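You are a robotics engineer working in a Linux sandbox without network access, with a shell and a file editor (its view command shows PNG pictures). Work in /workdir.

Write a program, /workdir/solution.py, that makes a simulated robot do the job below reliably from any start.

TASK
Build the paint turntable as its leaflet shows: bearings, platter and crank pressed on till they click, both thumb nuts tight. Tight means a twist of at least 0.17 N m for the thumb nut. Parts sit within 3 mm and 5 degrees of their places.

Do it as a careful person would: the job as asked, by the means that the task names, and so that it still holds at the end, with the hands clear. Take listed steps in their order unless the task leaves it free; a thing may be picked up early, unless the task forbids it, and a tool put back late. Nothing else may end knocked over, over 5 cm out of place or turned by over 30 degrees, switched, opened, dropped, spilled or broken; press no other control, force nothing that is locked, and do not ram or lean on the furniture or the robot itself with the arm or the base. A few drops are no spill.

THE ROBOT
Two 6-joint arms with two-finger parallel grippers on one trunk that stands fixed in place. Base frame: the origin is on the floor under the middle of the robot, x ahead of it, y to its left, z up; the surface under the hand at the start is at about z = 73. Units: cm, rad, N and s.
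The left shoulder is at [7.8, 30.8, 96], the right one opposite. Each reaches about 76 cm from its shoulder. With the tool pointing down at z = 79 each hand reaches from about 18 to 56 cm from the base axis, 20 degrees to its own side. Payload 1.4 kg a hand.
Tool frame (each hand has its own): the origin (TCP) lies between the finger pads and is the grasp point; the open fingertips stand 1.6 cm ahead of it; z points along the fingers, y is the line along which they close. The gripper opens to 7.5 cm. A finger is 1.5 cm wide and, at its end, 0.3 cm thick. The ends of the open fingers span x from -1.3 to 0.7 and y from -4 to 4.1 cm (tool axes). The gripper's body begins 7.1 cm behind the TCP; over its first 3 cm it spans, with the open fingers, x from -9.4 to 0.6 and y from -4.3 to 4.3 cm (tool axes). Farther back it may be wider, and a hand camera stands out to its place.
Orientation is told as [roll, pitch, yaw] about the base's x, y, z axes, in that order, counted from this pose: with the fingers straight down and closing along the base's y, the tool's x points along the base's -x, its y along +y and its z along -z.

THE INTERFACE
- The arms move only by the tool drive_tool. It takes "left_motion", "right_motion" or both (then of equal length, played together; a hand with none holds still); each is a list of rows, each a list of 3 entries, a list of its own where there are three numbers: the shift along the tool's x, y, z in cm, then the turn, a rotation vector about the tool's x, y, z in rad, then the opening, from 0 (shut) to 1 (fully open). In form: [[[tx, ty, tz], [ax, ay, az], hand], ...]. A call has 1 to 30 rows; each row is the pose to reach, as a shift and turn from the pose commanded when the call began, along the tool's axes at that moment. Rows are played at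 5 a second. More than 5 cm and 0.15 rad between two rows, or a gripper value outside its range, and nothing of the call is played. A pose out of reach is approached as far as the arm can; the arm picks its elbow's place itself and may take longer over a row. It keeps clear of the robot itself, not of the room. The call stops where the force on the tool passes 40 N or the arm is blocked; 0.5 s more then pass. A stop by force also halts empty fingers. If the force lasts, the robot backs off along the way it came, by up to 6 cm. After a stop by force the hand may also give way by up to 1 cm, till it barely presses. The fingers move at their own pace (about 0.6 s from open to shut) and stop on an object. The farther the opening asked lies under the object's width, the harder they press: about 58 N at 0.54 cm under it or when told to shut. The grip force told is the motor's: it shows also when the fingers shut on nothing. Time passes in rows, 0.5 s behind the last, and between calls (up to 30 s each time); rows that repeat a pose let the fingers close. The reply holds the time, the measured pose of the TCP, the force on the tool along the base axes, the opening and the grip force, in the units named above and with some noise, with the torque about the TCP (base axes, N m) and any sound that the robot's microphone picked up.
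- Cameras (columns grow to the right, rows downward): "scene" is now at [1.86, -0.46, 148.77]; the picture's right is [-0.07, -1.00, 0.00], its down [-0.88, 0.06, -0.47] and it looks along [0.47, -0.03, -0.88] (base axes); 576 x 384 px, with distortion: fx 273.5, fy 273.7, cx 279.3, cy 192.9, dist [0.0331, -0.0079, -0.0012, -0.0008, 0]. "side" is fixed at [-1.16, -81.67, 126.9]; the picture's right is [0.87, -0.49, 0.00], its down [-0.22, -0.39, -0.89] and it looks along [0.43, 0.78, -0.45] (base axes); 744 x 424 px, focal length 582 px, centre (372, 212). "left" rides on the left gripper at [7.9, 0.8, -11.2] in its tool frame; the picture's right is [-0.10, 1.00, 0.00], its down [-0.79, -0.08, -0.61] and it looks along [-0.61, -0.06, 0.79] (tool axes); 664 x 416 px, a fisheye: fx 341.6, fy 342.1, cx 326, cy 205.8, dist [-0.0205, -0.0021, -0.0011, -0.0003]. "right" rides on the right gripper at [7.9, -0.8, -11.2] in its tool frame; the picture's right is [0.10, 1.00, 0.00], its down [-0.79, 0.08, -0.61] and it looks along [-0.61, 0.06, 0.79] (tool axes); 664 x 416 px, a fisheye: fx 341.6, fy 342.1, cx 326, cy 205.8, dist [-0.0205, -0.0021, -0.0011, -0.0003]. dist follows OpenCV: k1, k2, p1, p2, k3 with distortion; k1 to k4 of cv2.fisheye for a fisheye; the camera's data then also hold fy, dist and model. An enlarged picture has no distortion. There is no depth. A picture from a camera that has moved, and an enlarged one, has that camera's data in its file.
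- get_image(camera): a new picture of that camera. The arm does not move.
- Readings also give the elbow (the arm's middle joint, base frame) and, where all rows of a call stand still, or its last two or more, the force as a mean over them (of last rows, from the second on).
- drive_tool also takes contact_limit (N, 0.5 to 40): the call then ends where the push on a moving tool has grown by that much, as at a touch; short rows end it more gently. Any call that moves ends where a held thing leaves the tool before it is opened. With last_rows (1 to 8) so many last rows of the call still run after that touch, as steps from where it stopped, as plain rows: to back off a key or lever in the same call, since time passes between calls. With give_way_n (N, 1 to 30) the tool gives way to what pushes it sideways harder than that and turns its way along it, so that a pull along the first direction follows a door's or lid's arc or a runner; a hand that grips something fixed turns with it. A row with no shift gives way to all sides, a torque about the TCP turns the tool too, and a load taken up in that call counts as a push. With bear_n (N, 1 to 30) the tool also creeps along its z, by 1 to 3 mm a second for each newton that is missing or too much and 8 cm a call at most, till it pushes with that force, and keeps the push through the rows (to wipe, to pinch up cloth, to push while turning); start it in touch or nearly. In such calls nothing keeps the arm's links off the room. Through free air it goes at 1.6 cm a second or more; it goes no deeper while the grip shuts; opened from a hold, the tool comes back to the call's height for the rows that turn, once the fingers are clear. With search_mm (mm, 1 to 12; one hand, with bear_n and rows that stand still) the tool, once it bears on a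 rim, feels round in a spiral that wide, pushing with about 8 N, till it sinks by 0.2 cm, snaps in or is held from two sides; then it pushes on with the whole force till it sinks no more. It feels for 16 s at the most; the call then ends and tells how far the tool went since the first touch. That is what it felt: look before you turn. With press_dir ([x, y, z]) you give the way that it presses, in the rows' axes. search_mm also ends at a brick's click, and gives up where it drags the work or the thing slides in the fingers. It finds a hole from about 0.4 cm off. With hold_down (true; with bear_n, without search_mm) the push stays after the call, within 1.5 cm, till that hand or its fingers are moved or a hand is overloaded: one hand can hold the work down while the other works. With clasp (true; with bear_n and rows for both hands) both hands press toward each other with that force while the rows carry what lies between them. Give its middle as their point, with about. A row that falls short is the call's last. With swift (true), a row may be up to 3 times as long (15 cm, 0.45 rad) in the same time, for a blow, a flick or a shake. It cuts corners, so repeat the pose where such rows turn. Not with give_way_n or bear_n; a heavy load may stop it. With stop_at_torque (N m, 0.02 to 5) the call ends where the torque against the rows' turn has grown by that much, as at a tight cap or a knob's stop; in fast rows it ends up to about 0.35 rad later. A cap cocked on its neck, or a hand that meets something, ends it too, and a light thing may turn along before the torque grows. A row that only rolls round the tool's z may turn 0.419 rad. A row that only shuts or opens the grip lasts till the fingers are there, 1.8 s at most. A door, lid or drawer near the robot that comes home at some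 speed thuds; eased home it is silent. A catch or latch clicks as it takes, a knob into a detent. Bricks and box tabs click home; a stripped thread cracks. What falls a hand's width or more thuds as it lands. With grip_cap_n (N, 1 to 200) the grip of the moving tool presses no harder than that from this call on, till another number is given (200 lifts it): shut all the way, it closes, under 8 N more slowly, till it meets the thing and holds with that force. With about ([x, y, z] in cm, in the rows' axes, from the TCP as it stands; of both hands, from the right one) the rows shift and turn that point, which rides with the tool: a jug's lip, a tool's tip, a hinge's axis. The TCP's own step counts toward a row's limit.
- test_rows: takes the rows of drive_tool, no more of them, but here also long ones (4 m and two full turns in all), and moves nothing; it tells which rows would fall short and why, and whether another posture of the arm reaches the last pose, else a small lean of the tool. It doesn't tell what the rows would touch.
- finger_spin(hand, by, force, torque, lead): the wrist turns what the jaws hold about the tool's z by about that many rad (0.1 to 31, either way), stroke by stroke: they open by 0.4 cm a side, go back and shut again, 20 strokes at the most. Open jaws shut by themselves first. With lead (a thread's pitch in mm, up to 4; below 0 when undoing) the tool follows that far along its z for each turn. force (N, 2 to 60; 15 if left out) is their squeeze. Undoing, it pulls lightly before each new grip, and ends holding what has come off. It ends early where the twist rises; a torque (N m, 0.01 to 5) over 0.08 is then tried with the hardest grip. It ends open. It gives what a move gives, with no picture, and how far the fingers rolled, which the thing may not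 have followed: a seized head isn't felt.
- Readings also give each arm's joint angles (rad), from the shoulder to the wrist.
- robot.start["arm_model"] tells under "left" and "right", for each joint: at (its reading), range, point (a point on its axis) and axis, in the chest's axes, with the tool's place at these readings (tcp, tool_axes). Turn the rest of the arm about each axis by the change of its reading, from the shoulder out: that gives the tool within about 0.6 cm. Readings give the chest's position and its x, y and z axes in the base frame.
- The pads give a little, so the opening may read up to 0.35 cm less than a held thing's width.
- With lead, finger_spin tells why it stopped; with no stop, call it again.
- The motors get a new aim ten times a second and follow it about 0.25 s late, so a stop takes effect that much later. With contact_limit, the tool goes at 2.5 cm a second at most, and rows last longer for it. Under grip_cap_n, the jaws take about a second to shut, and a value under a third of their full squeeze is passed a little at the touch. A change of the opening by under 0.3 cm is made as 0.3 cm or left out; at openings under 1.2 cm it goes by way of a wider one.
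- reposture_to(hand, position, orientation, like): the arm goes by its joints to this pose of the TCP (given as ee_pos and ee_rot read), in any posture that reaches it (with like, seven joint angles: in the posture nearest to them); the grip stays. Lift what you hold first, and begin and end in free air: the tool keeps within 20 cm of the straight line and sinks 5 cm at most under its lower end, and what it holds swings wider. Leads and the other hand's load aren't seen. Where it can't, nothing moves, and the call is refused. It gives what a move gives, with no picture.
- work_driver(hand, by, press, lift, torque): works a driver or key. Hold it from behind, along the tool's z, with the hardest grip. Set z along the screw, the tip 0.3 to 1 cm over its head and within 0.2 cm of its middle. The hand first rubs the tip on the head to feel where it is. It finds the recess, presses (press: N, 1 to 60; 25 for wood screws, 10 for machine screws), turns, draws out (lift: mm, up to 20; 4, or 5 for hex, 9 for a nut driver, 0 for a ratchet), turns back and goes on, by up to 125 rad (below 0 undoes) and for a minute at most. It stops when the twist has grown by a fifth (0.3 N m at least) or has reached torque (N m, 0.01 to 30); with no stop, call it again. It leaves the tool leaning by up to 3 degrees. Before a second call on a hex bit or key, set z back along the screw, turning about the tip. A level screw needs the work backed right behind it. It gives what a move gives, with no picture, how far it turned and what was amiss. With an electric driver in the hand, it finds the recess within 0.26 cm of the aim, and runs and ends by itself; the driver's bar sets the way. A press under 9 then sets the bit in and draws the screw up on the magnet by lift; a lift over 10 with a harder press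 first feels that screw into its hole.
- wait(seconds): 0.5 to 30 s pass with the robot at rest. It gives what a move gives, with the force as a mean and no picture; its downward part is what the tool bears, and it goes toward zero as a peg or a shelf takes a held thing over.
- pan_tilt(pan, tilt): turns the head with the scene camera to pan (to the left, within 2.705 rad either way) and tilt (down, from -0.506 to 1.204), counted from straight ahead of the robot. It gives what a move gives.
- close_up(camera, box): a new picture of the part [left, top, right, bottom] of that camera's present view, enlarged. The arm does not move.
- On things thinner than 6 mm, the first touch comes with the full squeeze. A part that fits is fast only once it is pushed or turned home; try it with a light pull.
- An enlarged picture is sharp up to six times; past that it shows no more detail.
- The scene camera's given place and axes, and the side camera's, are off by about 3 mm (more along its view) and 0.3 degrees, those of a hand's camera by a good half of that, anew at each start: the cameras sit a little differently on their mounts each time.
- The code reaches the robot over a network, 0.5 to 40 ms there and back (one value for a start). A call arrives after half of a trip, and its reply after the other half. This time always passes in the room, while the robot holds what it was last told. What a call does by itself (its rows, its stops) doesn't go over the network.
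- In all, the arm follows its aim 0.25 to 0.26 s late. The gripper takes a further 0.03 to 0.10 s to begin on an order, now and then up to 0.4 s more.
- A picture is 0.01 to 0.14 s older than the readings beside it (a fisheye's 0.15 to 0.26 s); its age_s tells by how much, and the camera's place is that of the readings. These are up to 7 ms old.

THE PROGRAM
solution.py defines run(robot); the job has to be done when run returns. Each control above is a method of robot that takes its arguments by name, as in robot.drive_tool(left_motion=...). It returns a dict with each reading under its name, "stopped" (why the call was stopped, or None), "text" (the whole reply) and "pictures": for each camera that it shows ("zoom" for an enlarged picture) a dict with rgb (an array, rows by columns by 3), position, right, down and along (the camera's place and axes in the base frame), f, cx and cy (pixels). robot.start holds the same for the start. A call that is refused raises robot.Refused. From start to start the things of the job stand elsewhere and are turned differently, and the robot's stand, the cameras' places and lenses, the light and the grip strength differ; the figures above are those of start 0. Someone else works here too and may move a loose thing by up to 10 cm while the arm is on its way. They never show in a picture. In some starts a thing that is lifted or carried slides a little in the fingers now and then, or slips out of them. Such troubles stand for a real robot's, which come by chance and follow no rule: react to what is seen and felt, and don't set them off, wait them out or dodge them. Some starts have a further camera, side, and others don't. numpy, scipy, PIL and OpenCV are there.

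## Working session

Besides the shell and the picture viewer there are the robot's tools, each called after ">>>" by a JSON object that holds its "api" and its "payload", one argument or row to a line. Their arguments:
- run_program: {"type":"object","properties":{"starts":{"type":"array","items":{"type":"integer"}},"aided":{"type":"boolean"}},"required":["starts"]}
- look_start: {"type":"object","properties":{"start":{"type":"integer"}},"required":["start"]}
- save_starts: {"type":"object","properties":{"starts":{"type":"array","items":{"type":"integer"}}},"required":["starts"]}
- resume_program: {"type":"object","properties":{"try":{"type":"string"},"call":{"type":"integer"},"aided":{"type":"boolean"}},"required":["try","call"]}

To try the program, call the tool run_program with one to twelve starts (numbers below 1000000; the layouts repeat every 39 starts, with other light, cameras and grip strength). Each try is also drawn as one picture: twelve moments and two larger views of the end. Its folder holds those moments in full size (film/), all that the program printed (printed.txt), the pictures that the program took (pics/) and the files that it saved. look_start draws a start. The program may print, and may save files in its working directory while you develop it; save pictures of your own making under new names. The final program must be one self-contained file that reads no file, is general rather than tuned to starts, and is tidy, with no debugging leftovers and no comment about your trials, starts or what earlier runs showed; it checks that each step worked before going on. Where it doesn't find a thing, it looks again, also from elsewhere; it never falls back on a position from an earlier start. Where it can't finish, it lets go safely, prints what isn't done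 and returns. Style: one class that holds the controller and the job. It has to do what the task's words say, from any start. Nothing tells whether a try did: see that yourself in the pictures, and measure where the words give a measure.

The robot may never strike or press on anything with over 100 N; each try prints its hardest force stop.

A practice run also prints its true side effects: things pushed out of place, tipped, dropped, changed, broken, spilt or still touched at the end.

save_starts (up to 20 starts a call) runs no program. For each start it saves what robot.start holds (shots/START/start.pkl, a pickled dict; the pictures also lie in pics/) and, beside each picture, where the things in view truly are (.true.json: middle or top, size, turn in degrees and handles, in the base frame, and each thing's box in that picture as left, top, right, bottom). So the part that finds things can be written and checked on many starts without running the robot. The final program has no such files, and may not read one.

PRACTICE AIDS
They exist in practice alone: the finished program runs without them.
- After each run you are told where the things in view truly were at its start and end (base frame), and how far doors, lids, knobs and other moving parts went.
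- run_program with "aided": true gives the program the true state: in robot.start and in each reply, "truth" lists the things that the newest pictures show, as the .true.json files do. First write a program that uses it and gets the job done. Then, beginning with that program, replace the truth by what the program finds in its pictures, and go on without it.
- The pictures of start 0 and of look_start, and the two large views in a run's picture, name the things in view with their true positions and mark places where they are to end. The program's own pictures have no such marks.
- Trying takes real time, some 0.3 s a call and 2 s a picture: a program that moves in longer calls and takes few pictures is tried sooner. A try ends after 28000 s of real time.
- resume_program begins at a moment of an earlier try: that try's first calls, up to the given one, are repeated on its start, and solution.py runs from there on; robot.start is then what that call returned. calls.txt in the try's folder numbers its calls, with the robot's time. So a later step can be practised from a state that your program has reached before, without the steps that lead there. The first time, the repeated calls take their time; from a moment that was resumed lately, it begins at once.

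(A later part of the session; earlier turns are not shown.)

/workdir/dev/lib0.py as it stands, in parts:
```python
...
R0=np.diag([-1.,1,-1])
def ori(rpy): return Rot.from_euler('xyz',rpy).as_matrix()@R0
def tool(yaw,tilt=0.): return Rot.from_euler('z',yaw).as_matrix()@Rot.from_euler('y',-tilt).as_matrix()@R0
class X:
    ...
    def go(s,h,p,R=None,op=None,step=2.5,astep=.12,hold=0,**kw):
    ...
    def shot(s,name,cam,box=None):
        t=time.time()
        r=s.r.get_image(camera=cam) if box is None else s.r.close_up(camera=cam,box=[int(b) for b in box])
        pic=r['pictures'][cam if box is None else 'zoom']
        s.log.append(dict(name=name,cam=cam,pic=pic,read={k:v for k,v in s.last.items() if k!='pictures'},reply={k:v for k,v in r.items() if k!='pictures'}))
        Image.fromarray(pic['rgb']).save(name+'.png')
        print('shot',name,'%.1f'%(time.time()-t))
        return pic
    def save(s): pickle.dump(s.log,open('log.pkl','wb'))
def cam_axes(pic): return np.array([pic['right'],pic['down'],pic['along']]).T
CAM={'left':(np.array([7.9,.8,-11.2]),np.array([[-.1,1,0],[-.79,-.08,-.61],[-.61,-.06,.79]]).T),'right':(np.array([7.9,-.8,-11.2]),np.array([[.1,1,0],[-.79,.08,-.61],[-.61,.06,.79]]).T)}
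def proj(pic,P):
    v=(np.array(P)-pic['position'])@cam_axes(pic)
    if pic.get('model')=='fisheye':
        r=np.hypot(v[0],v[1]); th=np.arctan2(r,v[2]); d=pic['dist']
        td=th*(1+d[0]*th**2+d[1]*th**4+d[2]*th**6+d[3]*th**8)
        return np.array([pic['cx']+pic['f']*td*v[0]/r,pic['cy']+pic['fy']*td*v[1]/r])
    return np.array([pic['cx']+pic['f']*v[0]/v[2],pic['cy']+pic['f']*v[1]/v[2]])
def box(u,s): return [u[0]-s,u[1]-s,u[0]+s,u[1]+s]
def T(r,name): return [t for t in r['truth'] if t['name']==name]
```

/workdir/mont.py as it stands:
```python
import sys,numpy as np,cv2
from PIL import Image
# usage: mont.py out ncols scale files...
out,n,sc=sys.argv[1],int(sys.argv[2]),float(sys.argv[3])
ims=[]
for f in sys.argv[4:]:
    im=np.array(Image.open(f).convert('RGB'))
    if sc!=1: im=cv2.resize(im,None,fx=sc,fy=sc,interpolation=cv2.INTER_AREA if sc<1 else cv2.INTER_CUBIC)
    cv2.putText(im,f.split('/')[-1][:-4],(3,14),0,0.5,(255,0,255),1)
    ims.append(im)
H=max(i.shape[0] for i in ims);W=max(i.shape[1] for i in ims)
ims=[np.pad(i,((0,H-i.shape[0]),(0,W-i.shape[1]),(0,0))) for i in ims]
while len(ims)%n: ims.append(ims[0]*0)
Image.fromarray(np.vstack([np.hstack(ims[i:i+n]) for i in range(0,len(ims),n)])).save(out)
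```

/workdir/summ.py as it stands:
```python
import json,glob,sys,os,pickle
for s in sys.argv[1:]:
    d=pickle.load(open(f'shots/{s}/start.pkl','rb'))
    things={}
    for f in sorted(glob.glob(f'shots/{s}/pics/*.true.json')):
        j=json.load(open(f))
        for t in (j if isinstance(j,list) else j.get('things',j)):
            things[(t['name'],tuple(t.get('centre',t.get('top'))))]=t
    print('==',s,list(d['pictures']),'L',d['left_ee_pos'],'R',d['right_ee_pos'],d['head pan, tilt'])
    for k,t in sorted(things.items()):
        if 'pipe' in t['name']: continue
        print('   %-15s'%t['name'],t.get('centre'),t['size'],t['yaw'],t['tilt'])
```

View /workdir/pics/m.png

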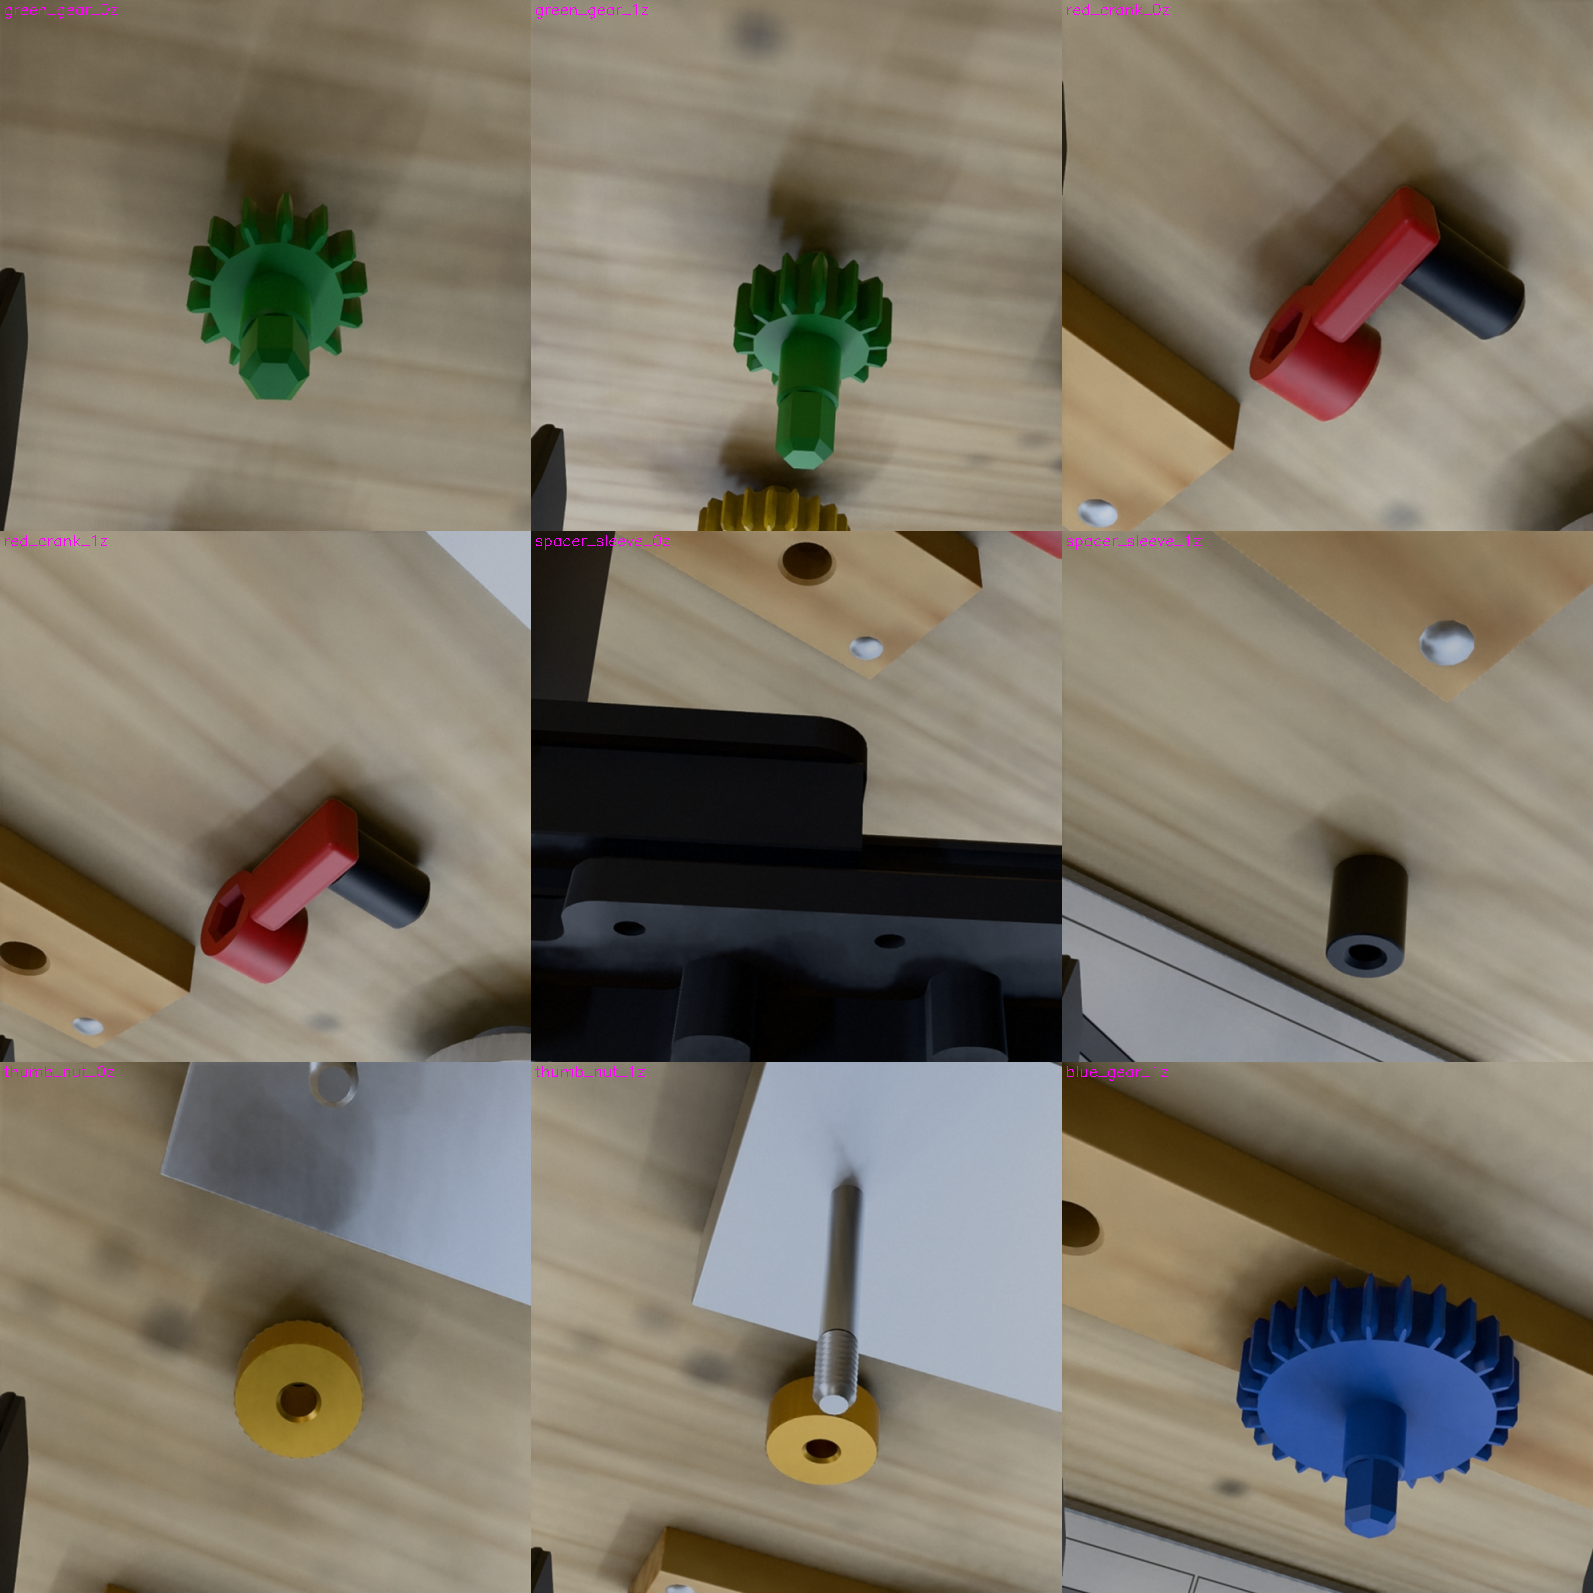

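View /workdir/pics/m2.png

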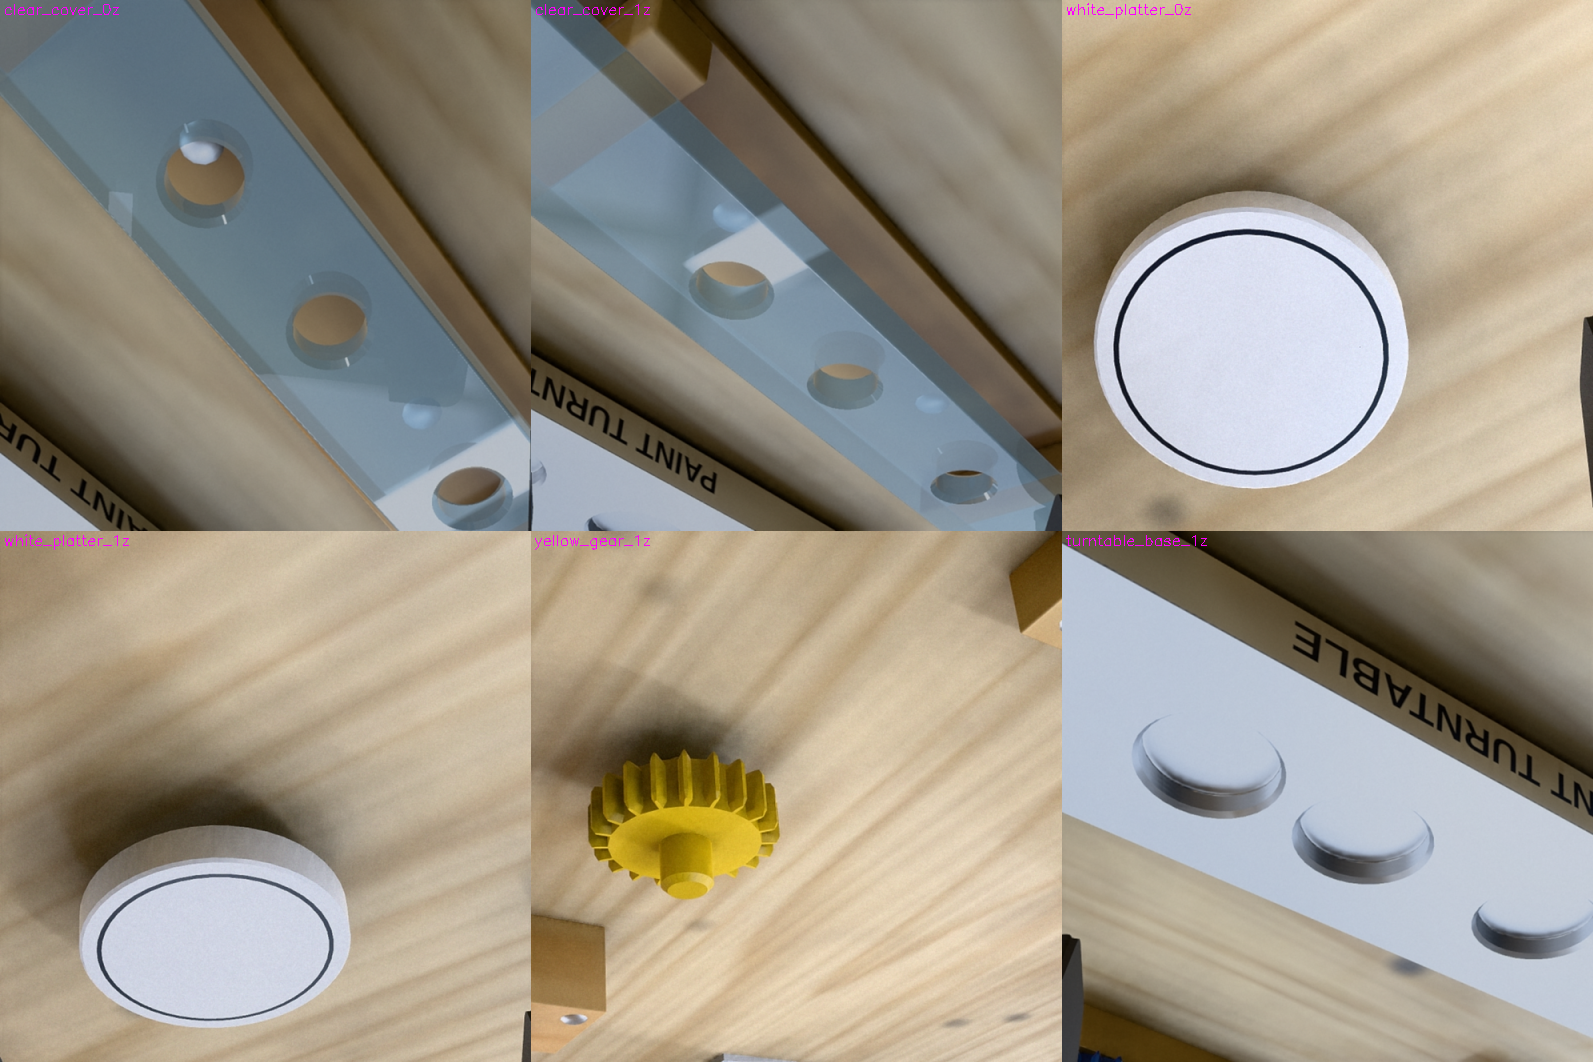

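View /workdir/pics/m3.png

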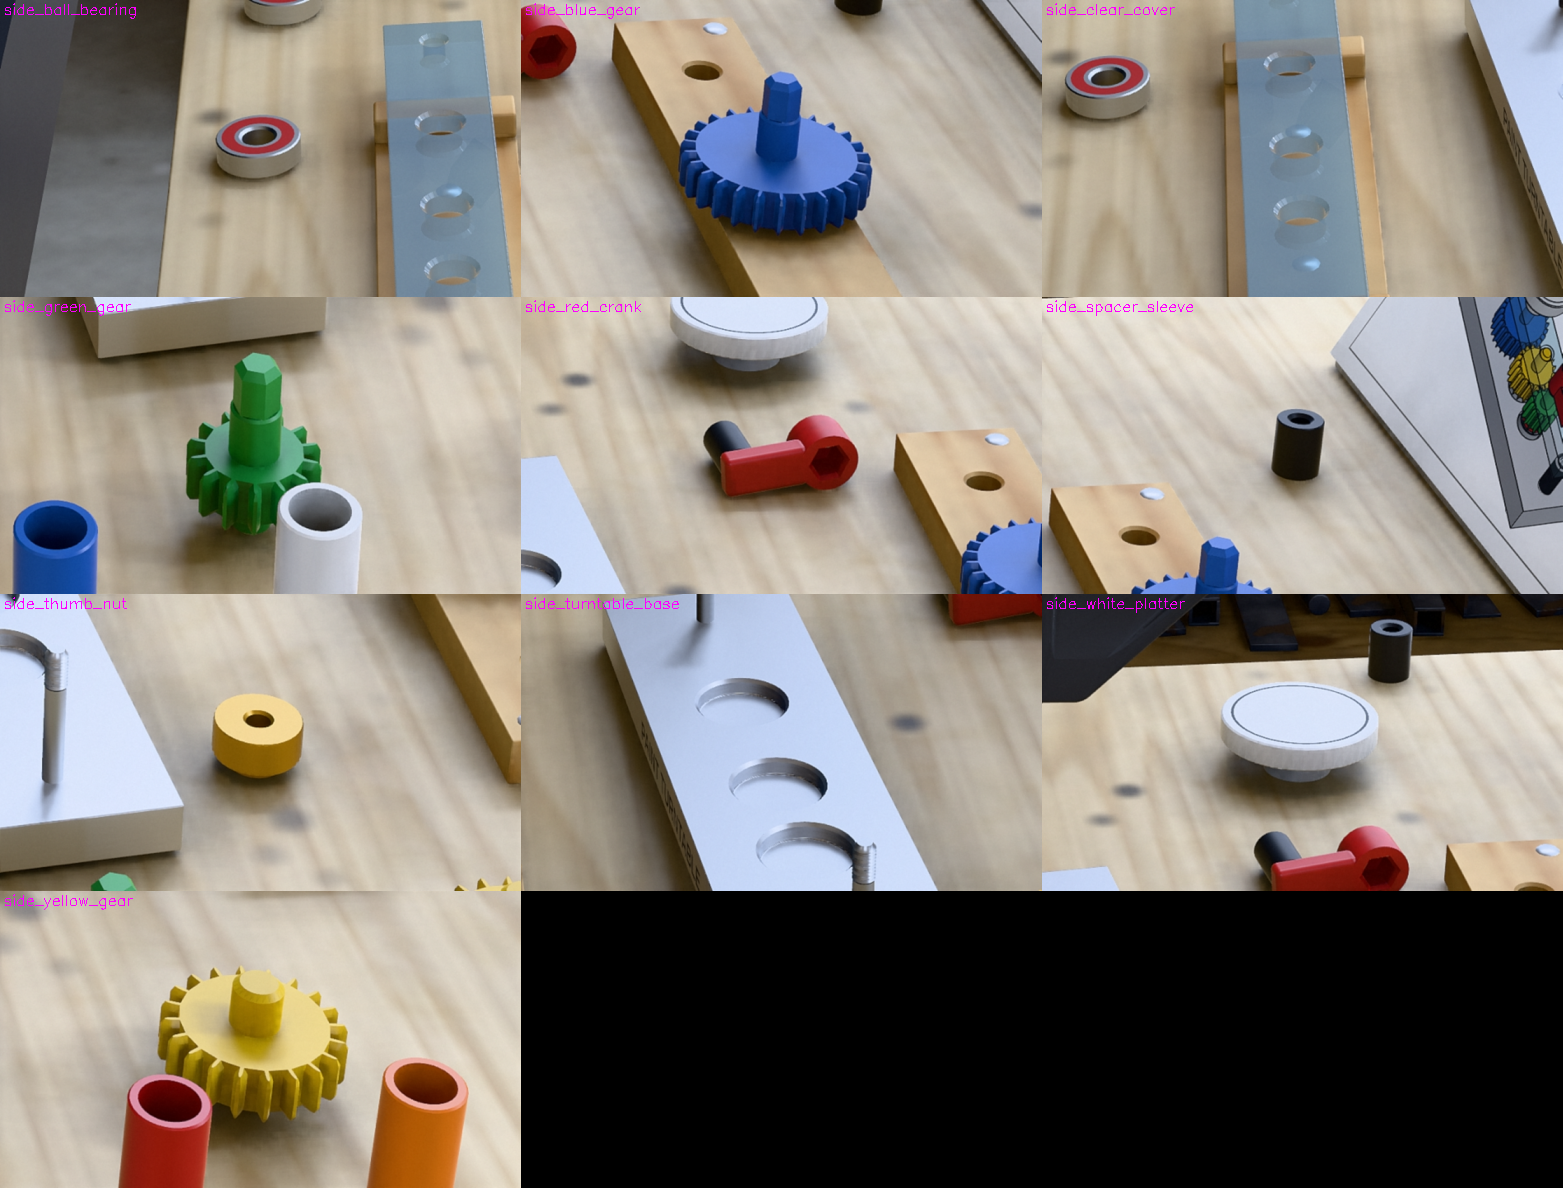

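```bash
cd /workdir
cat > dev/kin0.py <<'EOF'
import numpy as np
from scipy.spatial.transform import Rotation as Rot
J=[0,1,3,4,5,6]
class Arm:
    def __init__(s,m,chest):
        s.q0=np.array(m['at'])[J]; s.P=np.array(m['point'])[J]+chest; s.A=np.array(m['axis'])[J]; s.A/=np.linalg.norm(s.A,axis=1)[:,None]
        s.t=np.array(m['tcp'])+chest; s.R=Rot.from_matrix(np.array(m['tool_axes']).T).as_matrix(); s.rng=np.array(m['range'])[J]
    def fk(s,q,jac=False):
        R=np.eye(3); t=np.zeros(3); ax=[];pt=[]
        for i in range(6):
            ax.append(R@s.A[i]); pt.append(R@s.P[i]+t)
            Ri=Rot.from_rotvec(s.A[i]*(q[i]-s.q0[i])).as_matrix()
            t=t+R@(s.P[i]-Ri@s.P[i]); R=R@Ri
        p=R@s.t+t; Rt=R@s.R
        if not jac: return p,Rt
        ax=np.array(ax);pt=np.array(pt)
        return p,Rt,np.vstack([np.cross(ax,p-pt).T,ax.T])
    def ik(s,p,R,q):
        q=np.array(q,float)
        for _ in range(30):
            p0,R1,Jm=s.fk(q,True)
            e=np.r_[p-p0,Rot.from_matrix(R@R1.T).as_rotvec()]
            if np.abs(e).max()<1e-6: break
            d=np.linalg.lstsq(Jm,e,rcond=None)[0]; q+=d*min(1,.3/np.abs(d).max())
        return q
EOF
python3 - <<'EOF'
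import sys; sys.path.insert(0,'dev')
import pickle,numpy as np
from kin0 import *; from lib0 import *
np.set_printoptions(precision=3,suppress=True,linewidth=200)
d=pickle.load(open('shots/12/start.pkl','rb'))
A={h:Arm(d['arm_model'][h],np.array(d['chest position'])) for h in('left','right')}
L=pickle.load(open('runs/005_start12/log.pkl','rb'))
for l in L:
    if l['cam']=='side' or l['name'].endswith('z'): continue
    h=l['cam']; r=l['read']; q=np.array(r[h+'_joint angles'])[J]
    p,R=A[h].fk(q); Rm=ori(r[h+'_ee_rot'])
    pic=l['pic']
    print(l['name'].ljust(18),q,p-r[h+'_ee_pos'],np.degrees(Rot.from_matrix(R@Rm.T).as_rotvec()), Rm.T@(pic['position']-np.array(r[h+'_ee_pos'])),np.degrees(Rot.from_matrix(Rm.T@cam_axes(pic)).as_rotvec()))
for s in (0,1,2,3,12):
    d=pickle.load(open(f'shots/{s}/start.pkl','rb'))
    for h in ('left','right'):
        a=Arm(d['arm_model'][h],np.array(d['chest position'])); p,R=a.fk(np.array([0,0,np.pi/2,np.pi/2,np.pi/2,0])); pic=d['pictures'][h]; Rm=ori(d[h+'_ee_rot'])
        print(s,h,p,Rot.from_matrix(R@R0).as_rotvec(),d['chest position'],Rm.T@(pic['position']-np.array(d[h+'_ee_pos'])),np.degrees(Rot.from_matrix(Rm.T@cam_axes(pic)).as_rotvec()),pic['f'],pic['cx'],pic['cy'],pic['rgb'].shape)
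    print({k:v for k,v in d['pictures']['scene'].items() if k!='rgb'},d['pictures']['scene']['rgb'].shape)
EOF
```

```text
green_gear_0       [0.072 0.459 1.991 0.675 1.564 0.01 ] [ 0.006  0.031 -0.002] [ 0.002 -0.029  0.06 ] [  7.806  -0.736 -11.222] [-30.509 -27.663  81.039]
green_gear_1       [ 0.073 -0.101  2.656  0.033  1.566  0.009] [-0.024 -0.027 -0.045] [ 0.013  0.087 -0.076] [  7.81   -0.77  -11.157] [-30.615 -27.638  81.057]
red_crank_0        [0.677 1.197 0.721 1.251 1.58  0.007] [-0.004 -0.064  0.004] [-0.064  0.049  0.003] [  7.844  -0.805 -11.243] [-30.616 -27.603  81.039]
red_crank_1        [0.679 0.553 1.787 0.236 1.576 0.007] [0.021 0.015 0.039] [ 0.067 -0.064  0.051] [  7.848  -0.803 -11.176] [-30.624 -27.612  81.047]
spacer_sleeve_0    [0.583 1.204 0.719 1.248 1.569 0.   ] [-0.003 -0.008  0.036] [ 0.011 -0.032 -0.112] [  7.829  -0.799 -11.222] [-30.557 -27.698  81.104]
spacer_sleeve_1    [0.581 1.075 0.895 0.634 1.574 0.002] [ 0.016 -0.058  0.005] [ 0.101  0.026 -0.072] [  7.85   -0.826 -11.199] [-30.643 -27.628  81.115]
thumb_nut_0        [0.332 0.712 1.552 0.859 1.569 0.007] [-0.024  0.024  0.014] [ 0.009 -0.031  0.117] [  7.814  -0.796 -11.204] [-30.523 -27.67   81.021]
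thumb_nut_1        [0.328 0.185 2.351 0.049 1.574 0.009] [-0.041 -0.029 -0.007] [-0.024  0.138 -0.019] [  7.817  -0.774 -11.226] [-30.5   -27.619  81.073]
blue_gear_0        [0.424 1.199 0.721 1.25  1.567 0.007] [-0.017  0.013  0.03 ] [-0.029  0.015  0.003] [  7.808  -0.793 -11.219] [-30.468 -27.694  81.021]
blue_gear_1        [0.426 0.527 1.836 0.216 1.574 0.007] [0.032 0.023 0.047] [ 0.026 -0.15  -0.094] [  7.832  -0.763 -11.167] [-30.579 -27.719  81.081]
clear_cover_0      [ 0.794  0.412  2.065  0.653  1.569 -0.014] [-0.016  0.004  0.03 ] [0.01  0.044 0.117] [  7.826  -0.836 -11.226] [-30.573 -27.61   81.009]
clear_cover_1      [ 0.806 -0.176  2.717  0.047  1.587  0.003] [-0.02  -0.041 -0.015] [-0.068  0.044 -0.037] [  7.856  -0.819 -11.19 ] [-30.614 -27.639  81.141]
turntable_base_0   [ 0.574  0.604  1.738  0.789  1.559 -0.016] [ 0.01  -0.05   0.025] [-0.055  0.048  0.002] [  7.8    -0.823 -11.235] [-30.523 -27.627  81.062]
turntable_base_1   [ 0.579  0.077  2.473  0.038  1.573 -0.005] [-0.008 -0.013 -0.005] [ 0.007 -0.034 -0.012] [  7.839  -0.815 -11.18 ] [-30.652 -27.644  81.079]
white_platter_0    [ 0.44   0.929  1.148  1.045  1.562 -0.007] [ 0.057 -0.058 -0.026] [-0.004 -0.054  0.   ] [  7.923   0.7   -11.299] [-28.423 -31.287  91.734]
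white_platter_1    [ 0.442  0.356  2.101  0.126  1.574 -0.002] [ 0.022 -0.042  0.04 ] [-0.023 -0.103 -0.064] [  7.908   0.723 -11.295] [-28.46 -31.33  91.71]
yellow_gear_0      [0.948 1.208 0.71  1.257 1.58  0.012] [-0.051 -0.018 -0.013] [ 0.116  0.042 -0.001] [  7.908   0.672 -11.325] [-28.344 -31.296  91.697]
yellow_gear_1      [0.946 1.234 0.597 0.782 1.58  0.012] [ 0.002 -0.052 -0.011] [ 0.012 -0.004 -0.115] [  7.845   0.695 -11.268] [-28.455 -31.397  91.705]
0 left [ 28.088  29.997 104.38 ] [ 0. -0. -0.] [-0.01, 0.0, 96.01] [  7.829   0.716 -11.311] [-28.443 -31.346  91.686] 341.6 326.0 205.8 (416, 664, 3)
0 right [ 28.088 -30.002 104.385] [ 0. -0.  0.] [-0.01, 0.0, 96.01] [  7.949  -0.683 -11.223] [-30.486 -27.623  81.   ] 341.6 326.0 205.8 (416, 664, 3)
{'position': array([  1.86,  -0.46, 148.77]), 'right': array([-0.072, -0.997,  0.   ]), 'down': array([-0.878,  0.063, -0.475]), 'along': array([ 0.474, -0.034, -0.88 ]), 'f': 273.5, 'cx': 279.3, 'cy': 192.9, 'fy': 273.7, 'dist': array([ 0.033, -0.008, -0.001, -0.001,  0.   ]), 'model': 'radial', 'age_s': 0.03} (384, 576, 3)
1 left [ 28.095  29.995 104.38 ] [-0. -0. -0.] [-0.01, 0.0, 96.01] [  7.895   0.839 -11.29 ] [-28.441 -31.434  91.73 ] 341.6 326.0 205.8 (416, 664, 3)
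1 right [ 28.093 -30.003 104.378] [ 0. -0.  0.] [-0.01, 0.0, 96.01] [  7.931  -0.836 -11.235] [-30.578 -27.747  81.089] 341.6 326.0 205.8 (416, 664, 3)
{'position': array([  2.31,  -0.72, 149.25]), 'right': array([-0.104, -0.995,  0.   ]), 'down': array([-0.839,  0.088, -0.537]), 'along': array([ 0.534, -0.056, -0.844]), 'f': 282.9, 'cx': 279.3, 'cy': 192.9, 'fy': 283.1, 'dist': array([ 0.033, -0.008, -0.001, -0.001,  0.   ]), 'model': 'radial', 'age_s': 0.033} (384, 576, 3)
2 left [ 28.096  29.993 104.374] [0. 0. 0.] [-0.0, -0.01, 96.0] [  7.785   0.754 -11.323] [-28.29  -31.492  91.706] 341.6 326.0 205.8 (416, 664, 3)
2 right [ 28.104 -30.007 104.369] [ 0. -0. -0.] [-0.0, -0.01, 96.0] [  7.994  -0.679 -11.219] [-30.446 -27.775  80.992] 341.6 326.0 205.8 (416, 664, 3)
{'position': array([  2.12,   0.46, 149.03]), 'right': array([ 0.068, -0.998,  0.   ]), 'down': array([-0.858, -0.059, -0.51 ]), 'along': array([ 0.508,  0.035, -0.86 ]), 'f': 287.4, 'cx': 279.3, 'cy': 192.9, 'fy': 287.6, 'dist': array([ 0.033, -0.008, -0.001, -0.001,  0.   ]), 'model': 'radial', 'age_s': 0.021} (384, 576, 3)
3 left [ 28.098  30.005 104.377] [-0. -0.  0.] [-0.0, 0.01, 96.01] [  7.997   0.778 -11.312] [-28.511 -31.414  91.851] 341.6 326.0 205.8 (416, 664, 3)
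3 right [ 28.095 -29.995 104.379] [-0.  0.  0.] [-0.0, 0.01, 96.01] [  7.795  -0.772 -11.215] [-30.673 -27.785  81.151] 341.6 326.0 205.8 (416, 664, 3)
{'position': array([  1.95,  -0.91, 148.91]), 'right': array([-0.138, -0.991,  0.   ]), 'down': array([-0.862,  0.12 , -0.493]), 'along': array([ 0.488, -0.068, -0.87 ]), 'f': 260.6, 'cx': 279.3, 'cy': 192.9, 'fy': 260.8, 'dist': array([ 0.033, -0.008, -0.001, -0.001,  0.   ]), 'model': 'radial', 'age_s': 0.039} (384, 576, 3)
12 left [ 28.105  29.992 104.371] [ 0. -0. -0.] [0.0, -0.01, 96.0] [  7.97    0.726 -11.319] [-28.341 -31.273  91.76 ] 341.6 326.0 205.8 (416, 664, 3)
12 right [ 28.096 -30.009 104.376] [0. 0. 0.] [0.0, -0.01, 96.0] [  7.802  -0.766 -11.206] [-30.577 -27.652  81.032] 341.6 326.0 205.8 (416, 664, 3)
{'position': array([  0.85,  -2.04, 148.19]), 'right': array([-0.352, -0.936,  0.   ]), 'down': array([-0.862,  0.324, -0.391]), 'along': array([ 0.366, -0.137, -0.921]), 'f': 266.6, 'cx': 279.3, 'cy': 192.9, 'fy': 266.8, 'dist': array([ 0.033, -0.008, -0.001, -0.001,  0.   ]), 'model': 'radial', 'age_s': 0.034} (384, 576, 3)
```

```bash
cd /workdir && python3 - <<'EOF'
import pickle,numpy as np,cv2
from PIL import Image
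rows=[]
for h,(x0,y0) in [('right',(225,140)),('right',(400,155)),('left',(222,155)),('left',(400,140))]:
    r=[]
    for s in range(10):
        d=pickle.load(open(f'shots/{s}/start.pkl','rb'))
        im=d['pictures'][h]['rgb'][y0:y0+32,x0:x0+32]
        r.append(cv2.resize(im,None,fx=4,fy=4,interpolation=cv2.INTER_NEAREST))
    rows.append(np.hstack(r))
Image.fromarray(np.vstack(rows)).save('pics/m.png')
import sys; sys.path.insert(0,'dev')
from lib0 import *
np.set_printoptions(precision=3,suppress=True,linewidth=200)
for h in('left','right'):
    v=[]
    for s in range(40):
        d=pickle.load(open(f'shots/{s}/start.pkl','rb'));pic=d['pictures'][h]; Rm=ori(d[h+'_ee_rot'])
        v.append(np.r_[Rm.T@(pic['position']-np.array(d[h+'_ee_pos'])),np.degrees(Rot.from_matrix(Rm.T@cam_axes(pic)).as_rotvec()),pic['f'],pic['cx']])
    print(h,np.mean(v,0),np.std(v,0))
EOF
```

```text
left [  7.894   0.773 -11.312 -28.428 -31.373  91.744 341.6   326.   ] [0.065 0.067 0.016 0.073 0.06  0.045 0.    0.   ]
right [  7.902  -0.768 -11.215 -30.564 -27.716  81.083 341.6   326.   ] [0.072 0.069 0.015 0.071 0.068 0.06  0.    0.   ]
```

View /workdir/pics/m.png

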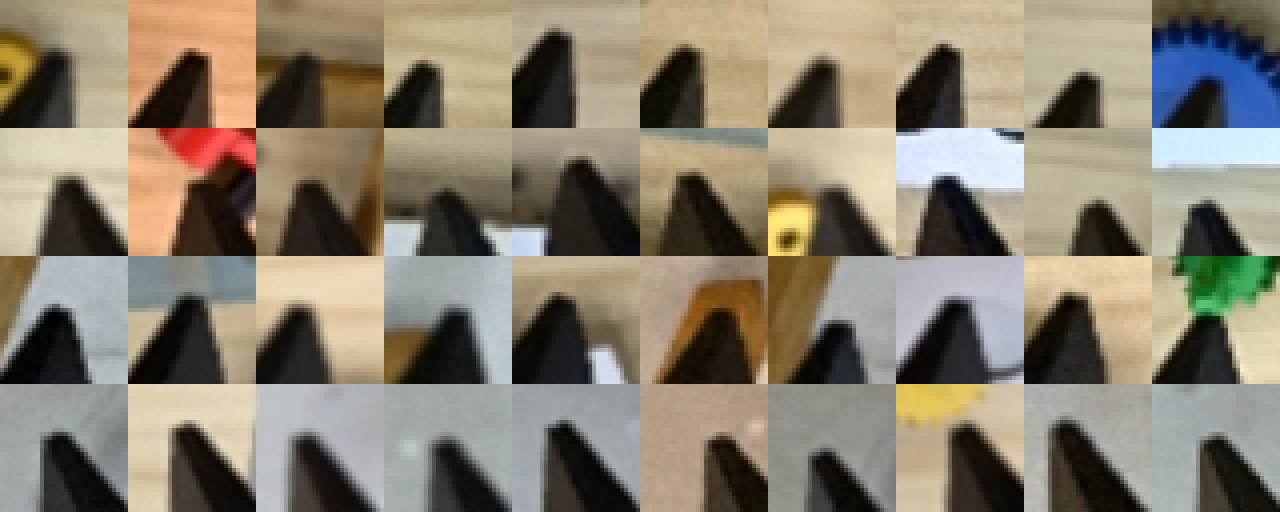

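```bash
cd /workdir
cat > dev/e3.py <<'EOF'
def run(robot):
    x=X(robot)
    st=robot.start
    B=T(st,'turntable base')[0]; c=np.array(B['centre']); c[2]=74.5
    rng=np.random.default_rng(1)
    x.log.append(dict(name='start',cam=None,start=st))
    x.shot('scene_base','scene',box(proj(st['pictures']['scene'],c),50))
    for h,y0 in(('right',-30),('left',30)):
        arm=Arm(st['arm_model'][h],np.array(st['chest position']))
        o='left' if h=='right' else 'right'
        x.go(o,[28,-y0*1.4,98],tool(0))
        n=0
        for it in range(2000):
            p=c+np.r_[rng.uniform(-9,4),rng.uniform(-7,7),rng.uniform(8,15)]
            az=np.arctan2(p[1]-y0,p[0]-6)
            R=tool(az+rng.uniform(-1.5,1.5)*(n%2)+rng.uniform(-.3,.3),rng.uniform(-.2,.6))
            q=arm.ik(p,R,[0,.7,1.5,.8,1.57,0])
            p1,R1=arm.fk(q)
            if np.linalg.norm(p1-p)>.01 or (q<arm.rng[:,0]+.1).any() or (q>arm.rng[:,1]-.1).any() or q[2]<.5: continue
            cp=p+R@CAM[h][0]
            if cp[2]<85: continue
            v=(R@CAM[h][1]).T@(c-cp)
            if abs(v[0]/v[2])>.3 or not -.4<v[1]/v[2]<.0: continue
            x.go(h,p,R,hold=3)
            pic=dict(st['pictures'][h]); pic['position']=cp; A=R@CAM[h][1]; pic['right'],pic['down'],pic['along']=A.T
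            u=proj(pic,c)
            x.shot('%s_%02d'%(h,n),h,np.clip(box(u,175),0,[664,416,664,416]))
            x.log[-1]['cmd']=(p,R)
            if n%4==0:
                x.shot('%s_%02df'%(h,n),h)
            n+=1
            if n==24: break
        x.go(h,[30,y0,95],tool(0))
    x.save()
EOF
cat dev/lib0.py dev/kin0.py dev/e3.py > solution.py
```

```text
(no output)
```

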